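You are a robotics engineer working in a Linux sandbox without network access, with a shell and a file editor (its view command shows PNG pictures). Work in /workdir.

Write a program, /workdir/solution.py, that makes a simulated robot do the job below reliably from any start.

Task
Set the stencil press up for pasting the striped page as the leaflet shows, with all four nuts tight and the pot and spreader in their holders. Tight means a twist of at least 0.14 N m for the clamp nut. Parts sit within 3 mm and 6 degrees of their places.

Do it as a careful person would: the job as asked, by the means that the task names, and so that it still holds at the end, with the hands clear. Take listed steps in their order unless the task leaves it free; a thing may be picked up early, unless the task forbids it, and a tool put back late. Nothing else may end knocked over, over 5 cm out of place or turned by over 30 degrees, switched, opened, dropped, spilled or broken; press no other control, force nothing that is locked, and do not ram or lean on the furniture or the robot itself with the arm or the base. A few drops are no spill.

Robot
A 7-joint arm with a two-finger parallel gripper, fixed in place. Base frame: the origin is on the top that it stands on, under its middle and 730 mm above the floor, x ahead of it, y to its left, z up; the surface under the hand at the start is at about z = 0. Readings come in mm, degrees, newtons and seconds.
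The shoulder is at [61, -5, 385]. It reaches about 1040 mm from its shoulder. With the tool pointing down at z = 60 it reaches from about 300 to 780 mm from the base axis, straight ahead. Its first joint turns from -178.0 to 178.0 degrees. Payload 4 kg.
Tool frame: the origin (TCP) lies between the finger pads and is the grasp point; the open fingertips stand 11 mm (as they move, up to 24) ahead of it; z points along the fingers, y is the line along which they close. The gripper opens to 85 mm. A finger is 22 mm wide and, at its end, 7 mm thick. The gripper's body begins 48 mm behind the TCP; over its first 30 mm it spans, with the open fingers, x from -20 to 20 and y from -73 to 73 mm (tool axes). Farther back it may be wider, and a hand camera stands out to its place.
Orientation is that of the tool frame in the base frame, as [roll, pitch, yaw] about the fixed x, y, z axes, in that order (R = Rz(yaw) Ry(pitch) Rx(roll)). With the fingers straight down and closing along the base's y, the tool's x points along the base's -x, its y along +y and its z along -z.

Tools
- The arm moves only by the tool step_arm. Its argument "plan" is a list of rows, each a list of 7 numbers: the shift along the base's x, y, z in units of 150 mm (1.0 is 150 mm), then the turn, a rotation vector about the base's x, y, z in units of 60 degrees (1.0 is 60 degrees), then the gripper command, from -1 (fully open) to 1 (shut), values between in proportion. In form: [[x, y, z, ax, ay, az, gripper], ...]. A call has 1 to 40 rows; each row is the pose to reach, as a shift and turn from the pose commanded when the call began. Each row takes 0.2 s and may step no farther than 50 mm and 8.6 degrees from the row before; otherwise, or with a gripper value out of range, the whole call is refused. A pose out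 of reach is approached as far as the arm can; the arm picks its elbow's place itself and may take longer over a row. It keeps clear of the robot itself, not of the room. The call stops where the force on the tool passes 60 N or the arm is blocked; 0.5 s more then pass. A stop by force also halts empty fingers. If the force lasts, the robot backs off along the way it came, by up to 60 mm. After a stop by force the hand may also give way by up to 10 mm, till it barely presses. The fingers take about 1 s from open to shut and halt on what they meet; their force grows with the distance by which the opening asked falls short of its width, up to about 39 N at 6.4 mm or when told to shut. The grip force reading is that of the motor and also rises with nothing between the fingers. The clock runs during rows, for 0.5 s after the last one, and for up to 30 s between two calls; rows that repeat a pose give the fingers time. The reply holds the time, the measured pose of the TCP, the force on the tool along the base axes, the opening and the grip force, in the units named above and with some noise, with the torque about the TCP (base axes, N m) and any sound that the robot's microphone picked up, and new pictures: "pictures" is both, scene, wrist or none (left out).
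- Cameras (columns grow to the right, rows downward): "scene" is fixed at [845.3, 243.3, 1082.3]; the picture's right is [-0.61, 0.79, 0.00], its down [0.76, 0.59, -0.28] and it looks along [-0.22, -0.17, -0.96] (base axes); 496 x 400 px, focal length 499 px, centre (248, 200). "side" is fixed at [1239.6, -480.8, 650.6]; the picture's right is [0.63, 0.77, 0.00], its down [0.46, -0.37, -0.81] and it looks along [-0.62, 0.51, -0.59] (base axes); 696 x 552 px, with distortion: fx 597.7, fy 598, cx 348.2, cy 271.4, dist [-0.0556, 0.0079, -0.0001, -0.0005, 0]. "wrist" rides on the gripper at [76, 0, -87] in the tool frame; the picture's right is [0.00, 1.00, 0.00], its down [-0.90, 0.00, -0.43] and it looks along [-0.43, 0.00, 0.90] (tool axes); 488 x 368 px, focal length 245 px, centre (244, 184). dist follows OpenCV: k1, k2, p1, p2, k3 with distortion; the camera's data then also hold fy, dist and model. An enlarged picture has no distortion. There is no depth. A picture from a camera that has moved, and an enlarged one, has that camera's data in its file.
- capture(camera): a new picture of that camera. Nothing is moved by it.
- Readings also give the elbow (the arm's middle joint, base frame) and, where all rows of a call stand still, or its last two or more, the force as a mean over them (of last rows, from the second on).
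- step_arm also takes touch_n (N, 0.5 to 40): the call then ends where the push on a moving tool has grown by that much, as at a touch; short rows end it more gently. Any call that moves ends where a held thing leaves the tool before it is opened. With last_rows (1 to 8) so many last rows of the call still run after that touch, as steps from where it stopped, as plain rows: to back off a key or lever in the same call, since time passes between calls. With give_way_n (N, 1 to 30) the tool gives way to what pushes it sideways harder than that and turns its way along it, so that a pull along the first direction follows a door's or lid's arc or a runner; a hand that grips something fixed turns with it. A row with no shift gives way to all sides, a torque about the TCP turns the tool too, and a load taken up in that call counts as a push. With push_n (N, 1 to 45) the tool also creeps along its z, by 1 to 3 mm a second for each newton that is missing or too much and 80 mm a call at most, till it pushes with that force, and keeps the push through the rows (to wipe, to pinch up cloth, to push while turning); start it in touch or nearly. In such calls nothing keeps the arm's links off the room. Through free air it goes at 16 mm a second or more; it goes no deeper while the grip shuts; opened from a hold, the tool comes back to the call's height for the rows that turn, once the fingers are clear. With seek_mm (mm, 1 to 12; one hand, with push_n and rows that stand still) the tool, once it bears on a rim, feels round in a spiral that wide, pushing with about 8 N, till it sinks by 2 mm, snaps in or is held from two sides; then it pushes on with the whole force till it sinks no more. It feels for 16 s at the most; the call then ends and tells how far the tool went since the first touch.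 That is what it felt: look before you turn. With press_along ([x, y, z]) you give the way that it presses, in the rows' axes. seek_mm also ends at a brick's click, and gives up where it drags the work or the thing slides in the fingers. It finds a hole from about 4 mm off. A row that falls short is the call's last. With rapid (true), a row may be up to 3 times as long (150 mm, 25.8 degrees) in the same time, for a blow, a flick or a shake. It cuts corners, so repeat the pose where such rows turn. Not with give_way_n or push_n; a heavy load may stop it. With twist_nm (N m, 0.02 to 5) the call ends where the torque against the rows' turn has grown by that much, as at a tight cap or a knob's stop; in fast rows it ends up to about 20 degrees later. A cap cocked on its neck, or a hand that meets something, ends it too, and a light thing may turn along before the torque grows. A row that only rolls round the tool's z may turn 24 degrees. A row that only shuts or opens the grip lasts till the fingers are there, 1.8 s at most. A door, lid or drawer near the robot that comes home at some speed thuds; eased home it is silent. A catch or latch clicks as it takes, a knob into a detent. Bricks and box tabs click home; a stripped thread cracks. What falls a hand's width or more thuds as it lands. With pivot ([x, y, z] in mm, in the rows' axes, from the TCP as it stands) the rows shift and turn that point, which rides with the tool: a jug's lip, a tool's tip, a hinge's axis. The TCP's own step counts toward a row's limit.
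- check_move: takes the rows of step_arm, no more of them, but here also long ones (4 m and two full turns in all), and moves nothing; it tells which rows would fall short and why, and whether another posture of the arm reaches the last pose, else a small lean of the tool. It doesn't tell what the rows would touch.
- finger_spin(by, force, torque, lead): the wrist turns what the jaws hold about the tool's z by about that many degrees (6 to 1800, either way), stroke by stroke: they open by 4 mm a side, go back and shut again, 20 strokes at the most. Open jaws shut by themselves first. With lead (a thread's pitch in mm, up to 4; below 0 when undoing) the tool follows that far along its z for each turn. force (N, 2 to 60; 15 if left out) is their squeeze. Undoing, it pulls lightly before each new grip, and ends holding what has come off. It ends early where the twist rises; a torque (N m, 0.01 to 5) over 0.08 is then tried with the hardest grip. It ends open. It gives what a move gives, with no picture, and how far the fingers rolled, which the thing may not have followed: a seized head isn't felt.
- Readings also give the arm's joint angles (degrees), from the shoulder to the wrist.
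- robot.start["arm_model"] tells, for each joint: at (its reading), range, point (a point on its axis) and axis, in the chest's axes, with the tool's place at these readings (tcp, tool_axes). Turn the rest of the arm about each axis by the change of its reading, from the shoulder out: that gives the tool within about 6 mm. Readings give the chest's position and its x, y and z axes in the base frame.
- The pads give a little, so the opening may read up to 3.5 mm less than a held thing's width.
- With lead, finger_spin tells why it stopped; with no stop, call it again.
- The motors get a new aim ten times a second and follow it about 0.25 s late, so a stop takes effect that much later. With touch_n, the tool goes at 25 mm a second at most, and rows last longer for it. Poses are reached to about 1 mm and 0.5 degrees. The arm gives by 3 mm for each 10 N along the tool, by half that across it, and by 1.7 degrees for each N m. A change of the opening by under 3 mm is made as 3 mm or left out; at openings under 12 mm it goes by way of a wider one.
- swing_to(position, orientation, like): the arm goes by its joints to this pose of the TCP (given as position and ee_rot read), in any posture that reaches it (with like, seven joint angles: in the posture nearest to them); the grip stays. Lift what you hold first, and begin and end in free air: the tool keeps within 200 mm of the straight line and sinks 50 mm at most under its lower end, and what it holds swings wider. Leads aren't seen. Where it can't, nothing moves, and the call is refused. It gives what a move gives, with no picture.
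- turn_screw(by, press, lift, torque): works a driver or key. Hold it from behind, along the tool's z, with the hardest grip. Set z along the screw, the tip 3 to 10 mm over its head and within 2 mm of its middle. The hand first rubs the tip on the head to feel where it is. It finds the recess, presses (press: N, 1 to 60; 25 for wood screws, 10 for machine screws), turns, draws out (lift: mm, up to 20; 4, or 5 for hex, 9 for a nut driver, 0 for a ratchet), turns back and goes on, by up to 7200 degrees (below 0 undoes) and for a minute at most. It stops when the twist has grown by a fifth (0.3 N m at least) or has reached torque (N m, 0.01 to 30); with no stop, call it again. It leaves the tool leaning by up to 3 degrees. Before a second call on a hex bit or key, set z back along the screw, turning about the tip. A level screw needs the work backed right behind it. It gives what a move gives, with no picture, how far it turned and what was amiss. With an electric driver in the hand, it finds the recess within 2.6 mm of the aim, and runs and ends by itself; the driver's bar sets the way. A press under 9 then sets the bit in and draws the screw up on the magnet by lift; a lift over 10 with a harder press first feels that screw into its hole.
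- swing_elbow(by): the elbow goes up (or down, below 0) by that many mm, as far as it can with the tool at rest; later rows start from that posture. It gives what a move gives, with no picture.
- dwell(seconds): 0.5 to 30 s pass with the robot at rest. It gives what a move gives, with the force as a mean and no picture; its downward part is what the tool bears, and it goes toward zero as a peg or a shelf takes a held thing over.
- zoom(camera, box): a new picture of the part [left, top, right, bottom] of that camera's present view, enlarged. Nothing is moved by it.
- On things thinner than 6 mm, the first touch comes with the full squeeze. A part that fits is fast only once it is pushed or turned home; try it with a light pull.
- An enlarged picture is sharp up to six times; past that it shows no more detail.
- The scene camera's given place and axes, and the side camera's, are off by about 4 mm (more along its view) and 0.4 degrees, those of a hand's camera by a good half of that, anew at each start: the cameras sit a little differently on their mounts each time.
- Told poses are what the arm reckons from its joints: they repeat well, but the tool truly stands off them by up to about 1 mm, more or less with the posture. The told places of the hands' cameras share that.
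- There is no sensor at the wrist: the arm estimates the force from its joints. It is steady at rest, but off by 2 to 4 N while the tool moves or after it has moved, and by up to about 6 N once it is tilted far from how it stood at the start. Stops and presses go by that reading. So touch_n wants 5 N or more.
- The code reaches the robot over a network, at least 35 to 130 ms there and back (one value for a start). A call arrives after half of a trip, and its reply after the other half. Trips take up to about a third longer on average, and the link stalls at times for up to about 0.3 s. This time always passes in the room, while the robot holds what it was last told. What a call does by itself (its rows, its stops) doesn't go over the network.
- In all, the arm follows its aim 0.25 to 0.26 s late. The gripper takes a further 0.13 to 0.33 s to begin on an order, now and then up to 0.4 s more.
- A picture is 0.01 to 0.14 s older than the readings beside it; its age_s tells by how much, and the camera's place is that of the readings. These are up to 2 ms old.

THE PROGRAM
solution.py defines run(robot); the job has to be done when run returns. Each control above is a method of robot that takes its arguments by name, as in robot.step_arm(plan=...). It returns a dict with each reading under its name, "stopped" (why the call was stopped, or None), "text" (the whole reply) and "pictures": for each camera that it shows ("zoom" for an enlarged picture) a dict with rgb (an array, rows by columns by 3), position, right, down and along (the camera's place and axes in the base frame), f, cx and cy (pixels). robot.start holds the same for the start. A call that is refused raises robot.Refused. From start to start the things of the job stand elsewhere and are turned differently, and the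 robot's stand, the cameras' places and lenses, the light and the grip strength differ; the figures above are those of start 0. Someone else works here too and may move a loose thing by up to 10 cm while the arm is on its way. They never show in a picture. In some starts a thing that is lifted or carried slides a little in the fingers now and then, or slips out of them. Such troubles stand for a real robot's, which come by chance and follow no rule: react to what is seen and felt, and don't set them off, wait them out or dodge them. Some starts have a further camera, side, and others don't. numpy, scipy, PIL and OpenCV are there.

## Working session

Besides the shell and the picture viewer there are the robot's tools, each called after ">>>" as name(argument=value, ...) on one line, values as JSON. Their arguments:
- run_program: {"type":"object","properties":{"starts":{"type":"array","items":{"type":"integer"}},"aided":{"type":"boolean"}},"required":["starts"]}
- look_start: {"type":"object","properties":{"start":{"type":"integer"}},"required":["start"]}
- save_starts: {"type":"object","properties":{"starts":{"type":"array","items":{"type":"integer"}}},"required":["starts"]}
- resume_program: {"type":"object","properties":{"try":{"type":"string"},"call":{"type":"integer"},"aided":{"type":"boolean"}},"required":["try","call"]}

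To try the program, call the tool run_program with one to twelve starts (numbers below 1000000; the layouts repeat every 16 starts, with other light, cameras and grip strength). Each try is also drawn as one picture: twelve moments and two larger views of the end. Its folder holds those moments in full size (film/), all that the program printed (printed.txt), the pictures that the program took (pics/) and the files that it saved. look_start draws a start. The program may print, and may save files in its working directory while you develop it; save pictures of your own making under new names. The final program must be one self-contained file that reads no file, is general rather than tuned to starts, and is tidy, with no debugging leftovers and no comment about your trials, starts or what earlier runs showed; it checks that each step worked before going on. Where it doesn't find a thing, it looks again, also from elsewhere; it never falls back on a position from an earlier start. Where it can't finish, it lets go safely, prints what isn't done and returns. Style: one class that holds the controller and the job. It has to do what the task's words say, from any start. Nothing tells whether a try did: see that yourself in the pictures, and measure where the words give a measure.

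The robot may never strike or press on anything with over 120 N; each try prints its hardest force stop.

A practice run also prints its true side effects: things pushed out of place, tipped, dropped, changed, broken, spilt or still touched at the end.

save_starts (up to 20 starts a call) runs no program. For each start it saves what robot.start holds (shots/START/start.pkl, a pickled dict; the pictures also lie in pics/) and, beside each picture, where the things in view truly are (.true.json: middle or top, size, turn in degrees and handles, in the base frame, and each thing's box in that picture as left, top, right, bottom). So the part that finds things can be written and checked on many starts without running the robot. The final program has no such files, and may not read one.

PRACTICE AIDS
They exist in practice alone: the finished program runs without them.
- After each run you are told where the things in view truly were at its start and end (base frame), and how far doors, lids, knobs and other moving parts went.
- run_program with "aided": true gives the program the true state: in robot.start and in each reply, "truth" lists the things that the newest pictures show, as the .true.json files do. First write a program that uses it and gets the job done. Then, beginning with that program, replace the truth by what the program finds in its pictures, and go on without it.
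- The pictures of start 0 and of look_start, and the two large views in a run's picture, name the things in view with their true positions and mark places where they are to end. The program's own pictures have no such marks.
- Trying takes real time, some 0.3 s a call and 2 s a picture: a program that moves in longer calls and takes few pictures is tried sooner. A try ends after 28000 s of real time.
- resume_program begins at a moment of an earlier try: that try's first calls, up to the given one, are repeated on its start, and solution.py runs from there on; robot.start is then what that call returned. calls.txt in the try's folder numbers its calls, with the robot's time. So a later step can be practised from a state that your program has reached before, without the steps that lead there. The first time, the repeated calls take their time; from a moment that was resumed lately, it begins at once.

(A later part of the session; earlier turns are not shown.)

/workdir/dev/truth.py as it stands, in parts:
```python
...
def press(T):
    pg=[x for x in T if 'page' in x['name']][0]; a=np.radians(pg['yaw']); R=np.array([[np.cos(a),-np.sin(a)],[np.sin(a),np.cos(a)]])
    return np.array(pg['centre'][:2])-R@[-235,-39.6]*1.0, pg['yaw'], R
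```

>>> run_program(starts=[2000,2001,2002,2003,2004,2005,2006,2007,2008,2009,2010,2011])

```text
start 2000: the program ran to its end; ended at 1467 s after 516 calls; force stops 0; side effects: none; picture: runs/039_start2000/film.png
truly, at the start (base frame, mm): mounted striped page middle [770.0, -100.0, 15.0], turned 135.0 degrees; framed leaf stencil middle [308.0, 152.0, 16.0], turned 135.0 degrees; red register pin middle [493.0, -125.0, 19.0], turned -107.0 degrees; clamp bar middle [675.0, -194.0, 14.0], turned -135.0 degrees; red register pin middle [542.0, -159.0, 19.0], turned -9.0 degrees; clamp bar middle [778.0, -318.0, 14.0], turned 127.0 degrees; sealed paste pot middle [496.0, 339.0, 27.0], turned 77.0 degrees; pink paste spreader middle [394.0, 213.0, 21.0], turned -135.0 degrees; clamp nut middle [713.0, -293.0, 14.0], turned 14.0 degrees; clamp nut middle [620.0, -207.0, 14.0], turned 15.0 degrees; clamp nut middle [789.0, -222.0, 14.0], turned 173.0 degrees; clamp nut middle [875.0, -197.0, 14.0], turned 92.0 degrees; stencil press middle [576.0, 39.0, 28.0], turned 135.0 degrees; pink project board middle [562.0, 25.0, 10.0], turned 135.0 degrees; press leaflet middle [355.0, -225.0, 133.0], turned 128.0 degrees
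truly, at the end (base frame, mm): mounted striped page middle [601.0, 13.0, 26.0], turned 135.0 degrees; framed leaf stencil middle [615.0, 26.0, 29.0], turned 135.0 degrees; red register pin middle [576.0, -71.0, 23.0], turned 177.0 degrees; clamp bar middle [669.0, -27.0, 31.0], turned -45.0 degrees; red register pin middle [517.0, -12.0, 23.0], turned -12.0 degrees; clamp bar middle [560.0, 79.0, 31.0], turned 135.0 degrees; sealed paste pot middle [480.0, 78.0, 33.0], turned 63.0 degrees; pink paste spreader middle [547.0, 146.0, 63.0], turned 135.0 degrees; clamp nut middle [698.0, 3.0, 43.0], turned 14.0 degrees; clamp nut middle [638.0, -57.0, 43.0], turned 9.0 degrees; clamp nut middle [590.0, 110.0, 43.0], turned 159.0 degrees; clamp nut middle [531.0, 50.0, 43.0], turned 83.0 degrees; stencil press middle [577.0, 39.0, 28.0], turned 135.0 degrees; pink project board middle [562.0, 25.0, 10.0], turned 135.0 degrees; press leaflet middle [355.0, -225.0, 133.0], turned 128.0 degrees
The press is set up.

start 2001: the program ran to its end; ended at 1472 s after 518 calls; force stops 0; side effects: none; picture: runs/039_start2001/film.png
truly, at the start (base frame, mm): mounted striped page middle [735.0, -135.0, 15.0], turned 135.0 degrees; framed leaf stencil middle [272.0, 117.0, 16.0], turned 135.0 degrees; red register pin middle [516.0, -237.0, 11.0], turned -150.0 degrees; clamp bar middle [640.0, -230.0, 14.0], turned -135.0 degrees; red register pin middle [344.0, -133.0, 7.0], turned 141.0 degrees; clamp bar middle [601.0, -268.0, 14.0], turned -135.0 degrees; sealed paste pot middle [457.0, 302.0, 28.0], turned -105.0 degrees; pink paste spreader middle [358.0, 178.0, 21.0], turned -135.0 degrees; clamp nut middle [831.0, -292.0, 6.0], turned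 178.0 degrees; clamp nut middle [612.0, -342.0, 6.0], turned 16.0 degrees; clamp nut middle [890.0, -135.0, 8.0], turned -21.0 degrees; clamp nut middle [850.0, -239.0, 14.0], turned 34.0 degrees; press leaflet middle [277.0, -225.0, 133.0], turned 133.0 degrees
truly, at the end (base frame, mm): mounted striped page middle [565.0, -22.0, 26.0], turned 135.0 degrees; framed leaf stencil middle [579.0, -9.0, 29.0], turned 135.0 degrees; red register pin middle [540.0, -106.0, 23.0], turned -135.0 degrees; clamp bar middle [632.0, -62.0, 31.0], turned -44.0 degrees; red register pin middle [481.0, -47.0, 23.0], turned -168.0 degrees; clamp bar middle [525.0, 45.0, 31.0], turned -45.0 degrees; sealed paste pot middle [444.0, 44.0, 33.0], turned -123.0 degrees; pink paste spreader middle [511.0, 111.0, 63.0], turned -45.0 degrees; clamp nut middle [662.0, -32.0, 43.0], turned 160.0 degrees; clamp nut middle [602.0, -92.0, 43.0], turned 0.0 degrees; clamp nut middle [495.0, 16.0, 43.0], turned 9.0 degrees; clamp nut middle [554.0, 75.0, 43.0], turned 39.0 degrees; stencil press middle [541.0, 4.0, 28.0], turned 135.0 degrees; pink project board middle [527.0, -10.0, 10.0], turned 135.0 degrees; press leaflet middle [277.0, -225.0, 133.0], turned 133.0 degrees
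The press is set up.

start 2002: the program ran to its end; ended at 1354 s after 464 calls; force stops 0; side effects: none; picture: runs/039_start2002/film.png
truly, at the start (base frame, mm): mounted striped page middle [395.0, -204.0, 15.0], turned 45.0 degrees; framed leaf stencil middle [647.0, 258.0, 16.0], turned 45.0 degrees; red register pin middle [515.0, 203.0, 19.0], turned -110.0 degrees; clamp bar middle [191.0, -246.0, 10.0], turned 45.0 degrees; red register pin middle [442.0, 78.0, 19.0], turned 137.0 degrees; clamp bar middle [262.0, -71.0, 14.0], turned 135.0 degrees; sealed paste pot middle [745.0, 76.0, 30.0], turned -21.0 degrees; pink paste spreader middle [708.0, 172.0, 21.0], turned 135.0 degrees; clamp nut middle [303.0, -99.0, 14.0], turned -113.0 degrees; clamp nut middle [306.0, -325.0, 14.0], turned 86.0 degrees; clamp nut middle [317.0, 16.0, 14.0], turned 151.0 degrees; clamp nut middle [198.0, -168.0, 14.0], turned -22.0 degrees; stencil press middle [534.0, -11.0, 28.0], turned 45.0 degrees; pink project board middle [520.0, 4.0, 10.0], turned 45.0 degrees
truly, at the end (base frame, mm): mounted striped page middle [508.0, -35.0, 26.0], turned 45.0 degrees; framed leaf stencil middle [522.0, -48.0, 29.0], turned 45.0 degrees; red register pin middle [484.0, 49.0, 23.0], turned -100.0 degrees; clamp bar middle [576.0, 5.0, 31.0], turned 44.0 degrees; red register pin middle [425.0, -10.0, 23.0], turned 177.0 degrees; clamp bar middle [469.0, -102.0, 31.0], turned 45.0 degrees; sealed paste pot middle [575.0, 86.0, 33.0], turned -48.0 degrees; pink paste spreader middle [641.0, 18.0, 63.0], turned 45.0 degrees; clamp nut middle [605.0, -25.0, 43.0], turned -135.0 degrees; clamp nut middle [546.0, 35.0, 43.0], turned 118.0 degrees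; clamp nut middle [439.0, -73.0, 43.0], turned 146.0 degrees; clamp nut middle [498.0, -132.0, 43.0], turned -18.0 degrees; stencil press middle [534.0, -11.0, 28.0], turned 45.0 degrees; pink project board middle [520.0, 4.0, 10.0], turned 45.0 degrees; press leaflet middle [288.0, 229.0, 133.0], turned 40.0 degrees
The press is set up.

start 2003: the program ran to its end; ended at 1399 s after 489 calls; force stops 0; side effects: none; picture: runs/039_start2003/film.png
truly, at the start (base frame, mm): mounted striped page middle [524.0, 135.0, 15.0], turned 90.0 degrees; framed leaf stencil middle [375.0, 640.0, 16.0], turned 90.0 degrees; red register pin middle [483.0, 529.0, 19.0], turned 174.0 degrees; clamp bar middle [620.0, 4.0, 14.0], turned 155.0 degrees; red register pin middle [319.0, 124.0, 19.0], turned 1.0 degrees; clamp bar middle [297.0, 77.0, 13.0], turned 93.0 degrees; sealed paste pot middle [569.0, 699.0, 30.0], turned 148.0 degrees; pink paste spreader middle [479.0, 622.0, 21.0], turned 180.0 degrees; clamp nut middle [367.0, -12.0, 14.0], turned 167.0 degrees; clamp nut middle [516.0, 49.0, 14.0], turned 158.0 degrees; clamp nut middle [321.0, 182.0, 14.0], turned 118.0 degrees; clamp nut middle [427.0, 36.0, 14.0], turned 173.0 degrees; shut purple tin middle [350.0, -130.0, 11.0], turned 102.0 degrees; shut orange tin middle [292.0, -192.0, 11.0], turned 70.0 degrees; shut green tin middle [243.0, -125.0, 11.0], turned 95.0 degrees
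truly, at the end (base frame, mm): mounted striped page middle [484.0, 335.0, 26.0], turned 90.0 degrees; framed leaf stencil middle [504.0, 335.0, 29.0], turned 90.0 degrees; red register pin middle [407.0, 293.0, 23.0], turned 161.0 degrees; clamp bar middle [504.0, 259.0, 31.0], turned 90.0 degrees; red register pin middle [408.0, 377.0, 23.0], turned 29.0 degrees; clamp bar middle [504.0, 410.0, 31.0], turned 90.0 degrees; sealed paste pot middle [446.0, 467.0, 33.0], turned 163.0 degrees; pink paste spreader middle [541.0, 467.0, 63.0], turned 90.0 degrees; clamp nut middle [545.0, 258.0, 43.0], turned 171.0 degrees; clamp nut middle [546.0, 410.0, 43.0], turned 175.0 degrees; clamp nut middle [461.0, 258.0, 43.0], turned 90.0 degrees; clamp nut middle [462.0, 410.0, 43.0], turned 158.0 degrees; stencil press middle [486.0, 369.0, 28.0], turned 90.0 degrees; pink project board middle [465.0, 370.0, 10.0], turned 90.0 degrees; press leaflet middle [157.0, 412.0, 133.0], turned 83.0 degrees
The press is set up.

start 2004: the program ran to its end; ended at 1359 s after 472 calls; force stops 0; side effects: none; picture: runs/039_start2004/film.png
truly, at the start (base frame, mm): mounted striped page middle [735.0, -135.0, 15.0], turned 135.0 degrees; framed leaf stencil middle [272.0, 117.0, 16.0], turned 135.0 degrees; red register pin middle [609.0, -327.0, 11.0], turned 12.0 degrees; clamp bar middle [640.0, -230.0, 14.0], turned -135.0 degrees; red register pin middle [481.0, -198.0, 11.0], turned 167.0 degrees; clamp bar middle [601.0, -268.0, 14.0], turned -135.0 degrees; sealed paste pot middle [442.0, 327.0, 27.0], turned 72.0 degrees; pink paste spreader middle [358.0, 178.0, 21.0], turned -135.0 degrees; clamp nut middle [779.0, -319.0, 14.0],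 turned 76.0 degrees; clamp nut middle [760.0, -261.0, 14.0], turned -150.0 degrees; clamp nut middle [672.0, -319.0, 14.0], turned 127.0 degrees; clamp nut middle [499.0, -165.0, 14.0], turned 127.0 degrees; stencil press middle [541.0, 4.0, 28.0], turned 135.0 degrees; pink project board middle [527.0, -10.0, 10.0], turned 135.0 degrees; press leaflet middle [344.0, -272.0, 133.0], turned 133.0 degrees
truly, at the end (base frame, mm): mounted striped page middle [566.0, -22.0, 26.0], turned 135.0 degrees; framed leaf stencil middle [579.0, -8.0, 29.0], turned 135.0 degrees; red register pin middle [481.0, -46.0, 23.0], turned -21.0 degrees; clamp bar middle [632.0, -62.0, 31.0], turned -45.0 degrees; red register pin middle [540.0, -105.0, 23.0], turned 180.0 degrees; clamp bar middle [526.0, 45.0, 31.0], turned -45.0 degrees; sealed paste pot middle [445.0, 45.0, 33.0], turned 50.0 degrees; pink paste spreader middle [512.0, 112.0, 63.0], turned -45.0 degrees; clamp nut middle [662.0, -32.0, 43.0], turned 69.0 degrees; clamp nut middle [555.0, 76.0, 43.0], turned -172.0 degrees; clamp nut middle [495.0, 16.0, 43.0], turned 146.0 degrees; clamp nut middle [603.0, -91.0, 43.0], turned 129.0 degrees; stencil press middle [541.0, 4.0, 28.0], turned 135.0 degrees; pink project board middle [527.0, -10.0, 10.0], turned 135.0 degrees; press leaflet middle [344.0, -272.0, 133.0], turned 133.0 degrees
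The nut slipped out of the fingers.
The press is set up.

start 2005: the program ran to its end; ended at 1390 s after 506 calls; force stops 0; side effects: none; picture: runs/039_start2005/film.png
truly, at the start (base frame, mm): mounted striped page middle [325.0, -275.0, 15.0], turned 45.0 degrees; framed leaf stencil middle [576.0, 187.0, 16.0], turned 45.0 degrees; red register pin middle [208.0, -92.0, 19.0], turned -153.0 degrees; clamp bar middle [81.0, -247.0, 14.0], turned 21.0 degrees; red register pin middle [644.0, 23.0, 19.0], turned 87.0 degrees; clamp bar middle [192.0, -175.0, 14.0], turned -169.0 degrees; sealed paste pot middle [766.0, 1.0, 27.0], turned 144.0 degrees; pink paste spreader middle [637.0, 101.0, 21.0], turned 135.0 degrees; clamp nut middle [398.0, -365.0, 6.0], turned -133.0 degrees; clamp nut middle [255.0, -373.0, 14.0], turned 82.0 degrees; clamp nut middle [205.0, -382.0, 14.0], turned 37.0 degrees; clamp nut middle [273.0, -469.0, 8.0], turned 143.0 degrees; stencil press middle [463.0, -81.0, 28.0], turned 45.0 degrees; pink project board middle [449.0, -67.0, 10.0], turned 45.0 degrees; shut purple tin middle [14.0, -339.0, 11.0], turned 57.0 degrees
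truly, at the end (base frame, mm): mounted striped page middle [438.0, -106.0, 26.0], turned 45.0 degrees; framed leaf stencil middle [452.0, -119.0, 29.0], turned 45.0 degrees; red register pin middle [353.0, -81.0, 23.0], turned -133.0 degrees; clamp bar middle [505.0, -66.0, 31.0], turned 45.0 degrees; red register pin middle [413.0, -22.0, 23.0], turned 115.0 degrees; clamp bar middle [397.0, -173.0, 31.0], turned -135.0 degrees; sealed paste pot middle [504.0, 16.0, 33.0], turned 175.0 degrees; pink paste spreader middle [571.0, -51.0, 63.0], turned -135.0 degrees; clamp nut middle [368.0, -143.0, 43.0], turned -147.0 degrees; clamp nut middle [535.0, -95.0, 43.0], turned 119.0 degrees; clamp nut middle [475.0, -35.0, 43.0], turned 40.0 degrees; clamp nut middle [427.0, -202.0, 43.0], turned 138.0 degrees; stencil press middle [463.0, -81.0, 28.0], turned 45.0 degrees; pink project board middle [449.0, -67.0, 10.0], turned 45.0 degrees; press leaflet middle [294.0, 209.0, 133.0], turned 50.0 degrees
The press is set up.

start 2006: the program ran to its end; ended at 1550 s after 550 calls; force stops 0; side effects: none; picture: runs/039_start2006/film.png
truly, at the start (base frame, mm): mounted striped page middle [664.0, -135.0, 15.0], turned 135.0 degrees; framed leaf stencil middle [201.0, 117.0, 16.0], turned 135.0 degrees; red register pin middle [356.0, -189.0, 11.0], turned -113.0 degrees; clamp bar middle [569.0, -230.0, 14.0], turned -135.0 degrees; red register pin middle [465.0, -215.0, 19.0], turned -143.0 degrees; clamp bar middle [724.0, -246.0, 14.0], turned -27.0 degrees; sealed paste pot middle [366.0, 276.0, 30.0], turned 164.0 degrees; pink paste spreader middle [288.0, 178.0, 21.0], turned -135.0 degrees; clamp nut middle [603.0, -358.0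, 14.0], turned 94.0 degrees; clamp nut middle [860.0, -179.0, 8.0], turned 15.0 degrees; clamp nut middle [702.0, -351.0, 6.0], turned 169.0 degrees; clamp nut middle [589.0, -312.0, 14.0], turned 123.0 degrees; stencil press middle [470.0, 4.0, 28.0], turned 135.0 degrees; pink project board middle [456.0, -10.0, 10.0], turned 135.0 degrees
truly, at the end (base frame, mm): mounted striped page middle [494.0, -22.0, 26.0], turned 135.0 degrees; framed leaf stencil middle [507.0, -9.0, 29.0], turned 135.0 degrees; red register pin middle [410.0, -47.0, 23.0], turned 55.0 degrees; clamp bar middle [561.0, -63.0, 31.0], turned -45.0 degrees; red register pin middle [469.0, -106.0, 23.0], turned -164.0 degrees; clamp bar middle [454.0, 45.0, 31.0], turned -44.0 degrees; sealed paste pot middle [374.0, 43.0, 33.0], turned 152.0 degrees; pink paste spreader middle [441.0, 111.0, 63.0], turned -45.0 degrees; clamp nut middle [483.0, 75.0, 43.0], turned 109.0 degrees; clamp nut middle [424.0, 15.0, 43.0], turned -52.0 degrees; clamp nut middle [591.0, -33.0, 43.0], turned 172.0 degrees; clamp nut middle [532.0, -92.0, 43.0], turned 128.0 degrees; stencil press middle [470.0, 3.0, 28.0], turned 135.0 degrees; pink project board middle [456.0, -10.0, 10.0], turned 135.0 degrees; press leaflet middle [283.0, -265.0, 133.0], turned 137.0 degrees
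The press is set up.

start 2007: the program ran to its end; ended at 1399 s after 495 calls; force stops 0; side effects: none; picture: runs/039_start2007/film.png
truly, at the start (base frame, mm): mounted striped page middle [325.0, -275.0, 15.0], turned 45.0 degrees; framed leaf stencil middle [576.0, 187.0, 16.0], turned 45.0 degrees; red register pin middle [419.0, 87.0, 19.0], turned 77.0 degrees; clamp bar middle [255.0, -433.0, 14.0], turned -124.0 degrees; red register pin middle [395.0, 115.0, 11.0], turned -68.0 degrees; clamp bar middle [191.0, -141.0, 14.0], turned 135.0 degrees; sealed paste pot middle [712.0, 45.0, 30.0], turned 149.0 degrees; pink paste spreader middle [637.0, 101.0, 21.0], turned 135.0 degrees; clamp nut middle [168.0, -237.0, 14.0], turned 136.0 degrees; clamp nut middle [141.0, -284.0, 14.0], turned 162.0 degrees; clamp nut middle [281.0, -57.0, 14.0], turned -141.0 degrees; clamp nut middle [93.0, -247.0, 14.0], turned 14.0 degrees; stencil press middle [463.0, -81.0, 28.0], turned 45.0 degrees; pink project board middle [449.0, -67.0, 10.0], turned 45.0 degrees; press leaflet middle [281.0, 216.0, 133.0], turned 41.0 degrees
truly, at the end (base frame, mm): mounted striped page middle [438.0, -105.0, 26.0], turned 45.0 degrees; framed leaf stencil middle [451.0, -119.0, 29.0], turned 45.0 degrees; red register pin middle [353.0, -80.0, 23.0], turned 61.0 degrees; clamp bar middle [504.0, -66.0, 31.0], turned -136.0 degrees; red register pin middle [413.0, -21.0, 23.0], turned -81.0 degrees; clamp bar middle [397.0, -173.0, 31.0], turned 45.0 degrees; sealed paste pot middle [504.0, 15.0, 33.0], turned -173.0 degrees; pink paste spreader middle [571.0, -51.0, 63.0], turned -134.0 degrees; clamp nut middle [534.0, -95.0, 43.0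], turned 135.0 degrees; clamp nut middle [475.0, -36.0, 43.0], turned -176.0 degrees; clamp nut middle [367.0, -143.0, 43.0], turned -170.0 degrees; clamp nut middle [427.0, -202.0, 43.0], turned 24.0 degrees; stencil press middle [463.0, -81.0, 28.0], turned 45.0 degrees; pink project board middle [449.0, -67.0, 10.0], turned 45.0 degrees; press leaflet middle [281.0, 216.0, 133.0], turned 41.0 degrees
The press is set up.

start 2008: the program ran to its end; ended at 1590 s after 539 calls; force stops 0; side effects: none; picture: runs/039_start2008/film.png
truly, at the start (base frame, mm): mounted striped page middle [699.0, -100.0, 15.0], turned 135.0 degrees; framed leaf stencil middle [237.0, 152.0, 16.0], turned 135.0 degrees; red register pin middle [315.0, -9.0, 19.0], turned 121.0 degrees; clamp bar middle [683.0, -246.0, 14.0], turned -39.0 degrees; red register pin middle [527.0, -182.0, 19.0], turned 0.0 degrees; clamp bar middle [564.0, -292.0, 13.0], turned 129.0 degrees; sealed paste pot middle [433.0, 292.0, 30.0], turned 90.0 degrees; pink paste spreader middle [323.0, 213.0, 21.0], turned -135.0 degrees; clamp nut middle [848.0, -110.0, 14.0], turned 151.0 degrees; clamp nut middle [752.0, -299.0, 6.0], turned -47.0 degrees; clamp nut middle [634.0, -362.0, 6.0], turned 152.0 degrees; clamp nut middle [513.0, -254.0, 6.0], turned 61.0 degrees; stencil press middle [506.0, 39.0, 28.0], turned 135.0 degrees; pink project board middle [491.0, 25.0, 10.0], turned 135.0 degrees
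truly, at the end (base frame, mm): mounted striped page middle [530.0, 13.0, 26.0], turned 135.0 degrees; framed leaf stencil middle [543.0, 27.0, 29.0], turned 135.0 degrees; red register pin middle [445.0, -11.0, 23.0], turned 109.0 degrees; clamp bar middle [490.0, 81.0, 31.0], turned -45.0 degrees; red register pin middle [505.0, -71.0, 23.0], turned 16.0 degrees; clamp bar middle [597.0, -27.0, 31.0], turned 135.0 degrees; sealed paste pot middle [409.0, 79.0, 33.0], turned 90.0 degrees; pink paste spreader middle [476.0, 147.0, 63.0], turned -44.0 degrees; clamp nut middle [519.0, 110.0, 43.0], turned 100.0 degrees; clamp nut middle [460.0, 51.0, 43.0], turned -65.0 degrees; clamp nut middle [567.0, -57.0, 43.0], turned -166.0 degrees; clamp nut middle [626.0, 3.0, 43.0], turned 148.0 degrees; stencil press middle [506.0, 39.0, 28.0], turned 135.0 degrees; pink project board middle [491.0, 25.0, 10.0], turned 135.0 degrees; press leaflet middle [271.0, -218.0, 133.0], turned 132.0 degrees
The press is set up.

start 2009: the program ran to its end; ended at 1509 s after 514 calls; force stops 0; side effects: none; picture: runs/039_start2009/film.png
truly, at the start (base frame, mm): mounted striped page middle [395.0, -204.0, 15.0], turned 45.0 degrees; framed leaf stencil middle [647.0, 258.0, 16.0], turned 45.0 degrees; red register pin middle [323.0, 32.0, 19.0], turned 120.0 degrees; clamp bar middle [176.0, -206.0, 14.0], turned -54.0 degrees; red register pin middle [699.0, 80.0, 19.0], turned 123.0 degrees; clamp bar middle [211.0, -63.0, 11.0], turned -34.0 degrees; sealed paste pot middle [753.0, 33.0, 30.0], turned 125.0 degrees; pink paste spreader middle [708.0, 172.0, 21.0], turned 135.0 degrees; clamp nut middle [339.0, -281.0, 14.0], turned -176.0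 degrees; clamp nut middle [285.0, -231.0, 14.0], turned -137.0 degrees; clamp nut middle [238.0, -293.0, 8.0], turned -112.0 degrees; clamp nut middle [297.0, -322.0, 14.0], turned -154.0 degrees; stencil press middle [534.0, -11.0, 28.0], turned 45.0 degrees; pink project board middle [520.0, 4.0, 10.0], turned 45.0 degrees
truly, at the end (base frame, mm): mounted striped page middle [508.0, -35.0, 26.0], turned 45.0 degrees; framed leaf stencil middle [522.0, -49.0, 29.0], turned 45.0 degrees; red register pin middle [423.0, -10.0, 23.0], turned 148.0 degrees; clamp bar middle [574.0, 5.0, 31.0], turned 45.0 degrees; red register pin middle [483.0, 49.0, 23.0], turned 140.0 degrees; clamp bar middle [468.0, -102.0, 31.0], turned -134.0 degrees; sealed paste pot middle [574.0, 85.0, 33.0], turned 157.0 degrees; pink paste spreader middle [640.0, 19.0, 63.0], turned 45.0 degrees; clamp nut middle [438.0, -72.0, 43.0], turned -169.0 degrees; clamp nut middle [605.0, -24.0, 43.0], turned -135.0 degrees; clamp nut middle [497.0, -131.0, 43.0], turned -69.0 degrees; clamp nut middle [545.0, 35.0, 43.0], turned -142.0 degrees; stencil press middle [533.0, -11.0, 28.0], turned 45.0 degrees; pink project board middle [520.0, 4.0, 10.0], turned 45.0 degrees; press leaflet middle [360.0, 279.0, 133.0], turned 38.0 degrees
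The press is set up.

start 2010: the program ran to its end; ended at 1372 s after 479 calls; force stops 0; side effects: none; picture: runs/039_start2010/film.png
truly, at the start (base frame, mm): mounted striped page middle [524.0, 135.0, 15.0], turned 90.0 degrees; framed leaf stencil middle [375.0, 640.0, 16.0], turned 90.0 degrees; red register pin middle [300.0, 248.0, 11.0], turned -141.0 degrees; clamp bar middle [353.0, -22.0, 14.0], turned -93.0 degrees; red register pin middle [354.0, 525.0, 19.0], turned -176.0 degrees; clamp bar middle [299.0, 97.0, 13.0], turned -96.0 degrees; sealed paste pot middle [574.0, 709.0, 30.0], turned 58.0 degrees; pink paste spreader middle [479.0, 622.0, 21.0], turned -180.0 degrees; clamp nut middle [486.0, -39.0, 9.0], turned 150.0 degrees; clamp nut middle [560.0, -44.0, 6.0], turned -145.0 degrees; clamp nut middle [425.0, 29.0, 14.0], turned 10.0 degrees; clamp nut middle [615.0, 33.0, 14.0], turned -33.0 degrees; press leaflet middle [141.0, 420.0, 133.0], turned 82.0 degrees; pink project board middle [465.0, 370.0, 10.0], turned 90.0 degrees; stencil press middle [485.0, 370.0, 28.0], turned 90.0 degrees
truly, at the end (base frame, mm): mounted striped page middle [483.0, 335.0, 26.0], turned 90.0 degrees; framed leaf stencil middle [502.0, 335.0, 29.0], turned 90.0 degrees; red register pin middle [406.0, 293.0, 23.0], turned -157.0 degrees; clamp bar middle [501.0, 411.0, 31.0], turned -90.0 degrees; red register pin middle [406.0, 377.0, 23.0], turned -170.0 degrees; clamp bar middle [501.0, 259.0, 31.0], turned -90.0 degrees; sealed paste pot middle [444.0, 468.0, 33.0], turned 104.0 degrees; pink paste spreader middle [539.0, 468.0, 63.0], turned 90.0 degrees; clamp nut middle [460.0, 411.0, 43.0], turned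 113.0 degrees; clamp nut middle [544.0, 259.0, 43.0], turned -117.0 degrees; clamp nut middle [460.0, 259.0, 43.0], turned 1.0 degrees; clamp nut middle [544.0, 411.0, 43.0], turned -27.0 degrees; stencil press middle [484.0, 370.0, 28.0], turned 90.0 degrees; pink project board middle [465.0, 370.0, 10.0], turned 90.0 degrees; press leaflet middle [141.0, 420.0, 133.0], turned 82.0 degrees
The press is set up.

start 2011: the program ran to its end; ended at 1449 s after 519 calls; force stops 0; side effects: none; picture: runs/039_start2011/film.png
truly, at the start (base frame, mm): mounted striped page middle [424.0, 135.0, 15.0], turned 90.0 degrees; framed leaf stencil middle [275.0, 640.0, 16.0], turned 90.0 degrees; red register pin middle [253.0, 441.0, 19.0], turned 137.0 degrees; clamp bar middle [290.0, 135.0, 14.0], turned 180.0 degrees; red register pin middle [359.0, 529.0, 19.0], turned -133.0 degrees; clamp bar middle [228.0, 57.0, 14.0], turned 163.0 degrees; sealed paste pot middle [515.0, 661.0, 30.0], turned -165.0 degrees; pink paste spreader middle [379.0, 622.0, 21.0], turned -180.0 degrees; clamp nut middle [288.0, -44.0, 10.0], turned -1.0 degrees; clamp nut middle [436.0, -7.0, 14.0], turned -120.0 degrees; clamp nut middle [212.0, 211.0, 14.0], turned 114.0 degrees; clamp nut middle [540.0, 96.0, 6.0], turned 2.0 degrees; stencil press middle [385.0, 370.0, 28.0], turned 90.0 degrees; pink project board middle [365.0, 370.0, 10.0], turned 90.0 degrees; shut purple tin middle [250.0, -130.0, 11.0], turned 102.0 degrees
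truly, at the end (base frame, mm): mounted striped page middle [384.0, 335.0, 26.0], turned 90.0 degrees; framed leaf stencil middle [403.0, 336.0, 29.0], turned 90.0 degrees; red register pin middle [307.0, 293.0, 23.0], turned 121.0 degrees; clamp bar middle [403.0, 259.0, 31.0], turned 90.0 degrees; red register pin middle [306.0, 377.0, 23.0], turned -127.0 degrees; clamp bar middle [403.0, 411.0, 31.0], turned 90.0 degrees; sealed paste pot middle [345.0, 468.0, 33.0], turned -121.0 degrees; pink paste spreader middle [440.0, 467.0, 63.0], turned 90.0 degrees; clamp nut middle [444.0, 259.0, 43.0], turned 140.0 degrees; clamp nut middle [361.0, 411.0, 43.0], turned -102.0 degrees; clamp nut middle [360.0, 259.0, 43.0], turned 91.0 degrees; clamp nut middle [445.0, 411.0, 43.0], turned -65.0 degrees; stencil press middle [384.0, 370.0, 28.0], turned 90.0 degrees; pink project board middle [365.0, 370.0, 10.0], turned 90.0 degrees; press leaflet middle [45.0, 449.0, 133.0], turned 81.0 degrees
The press is set up.
```

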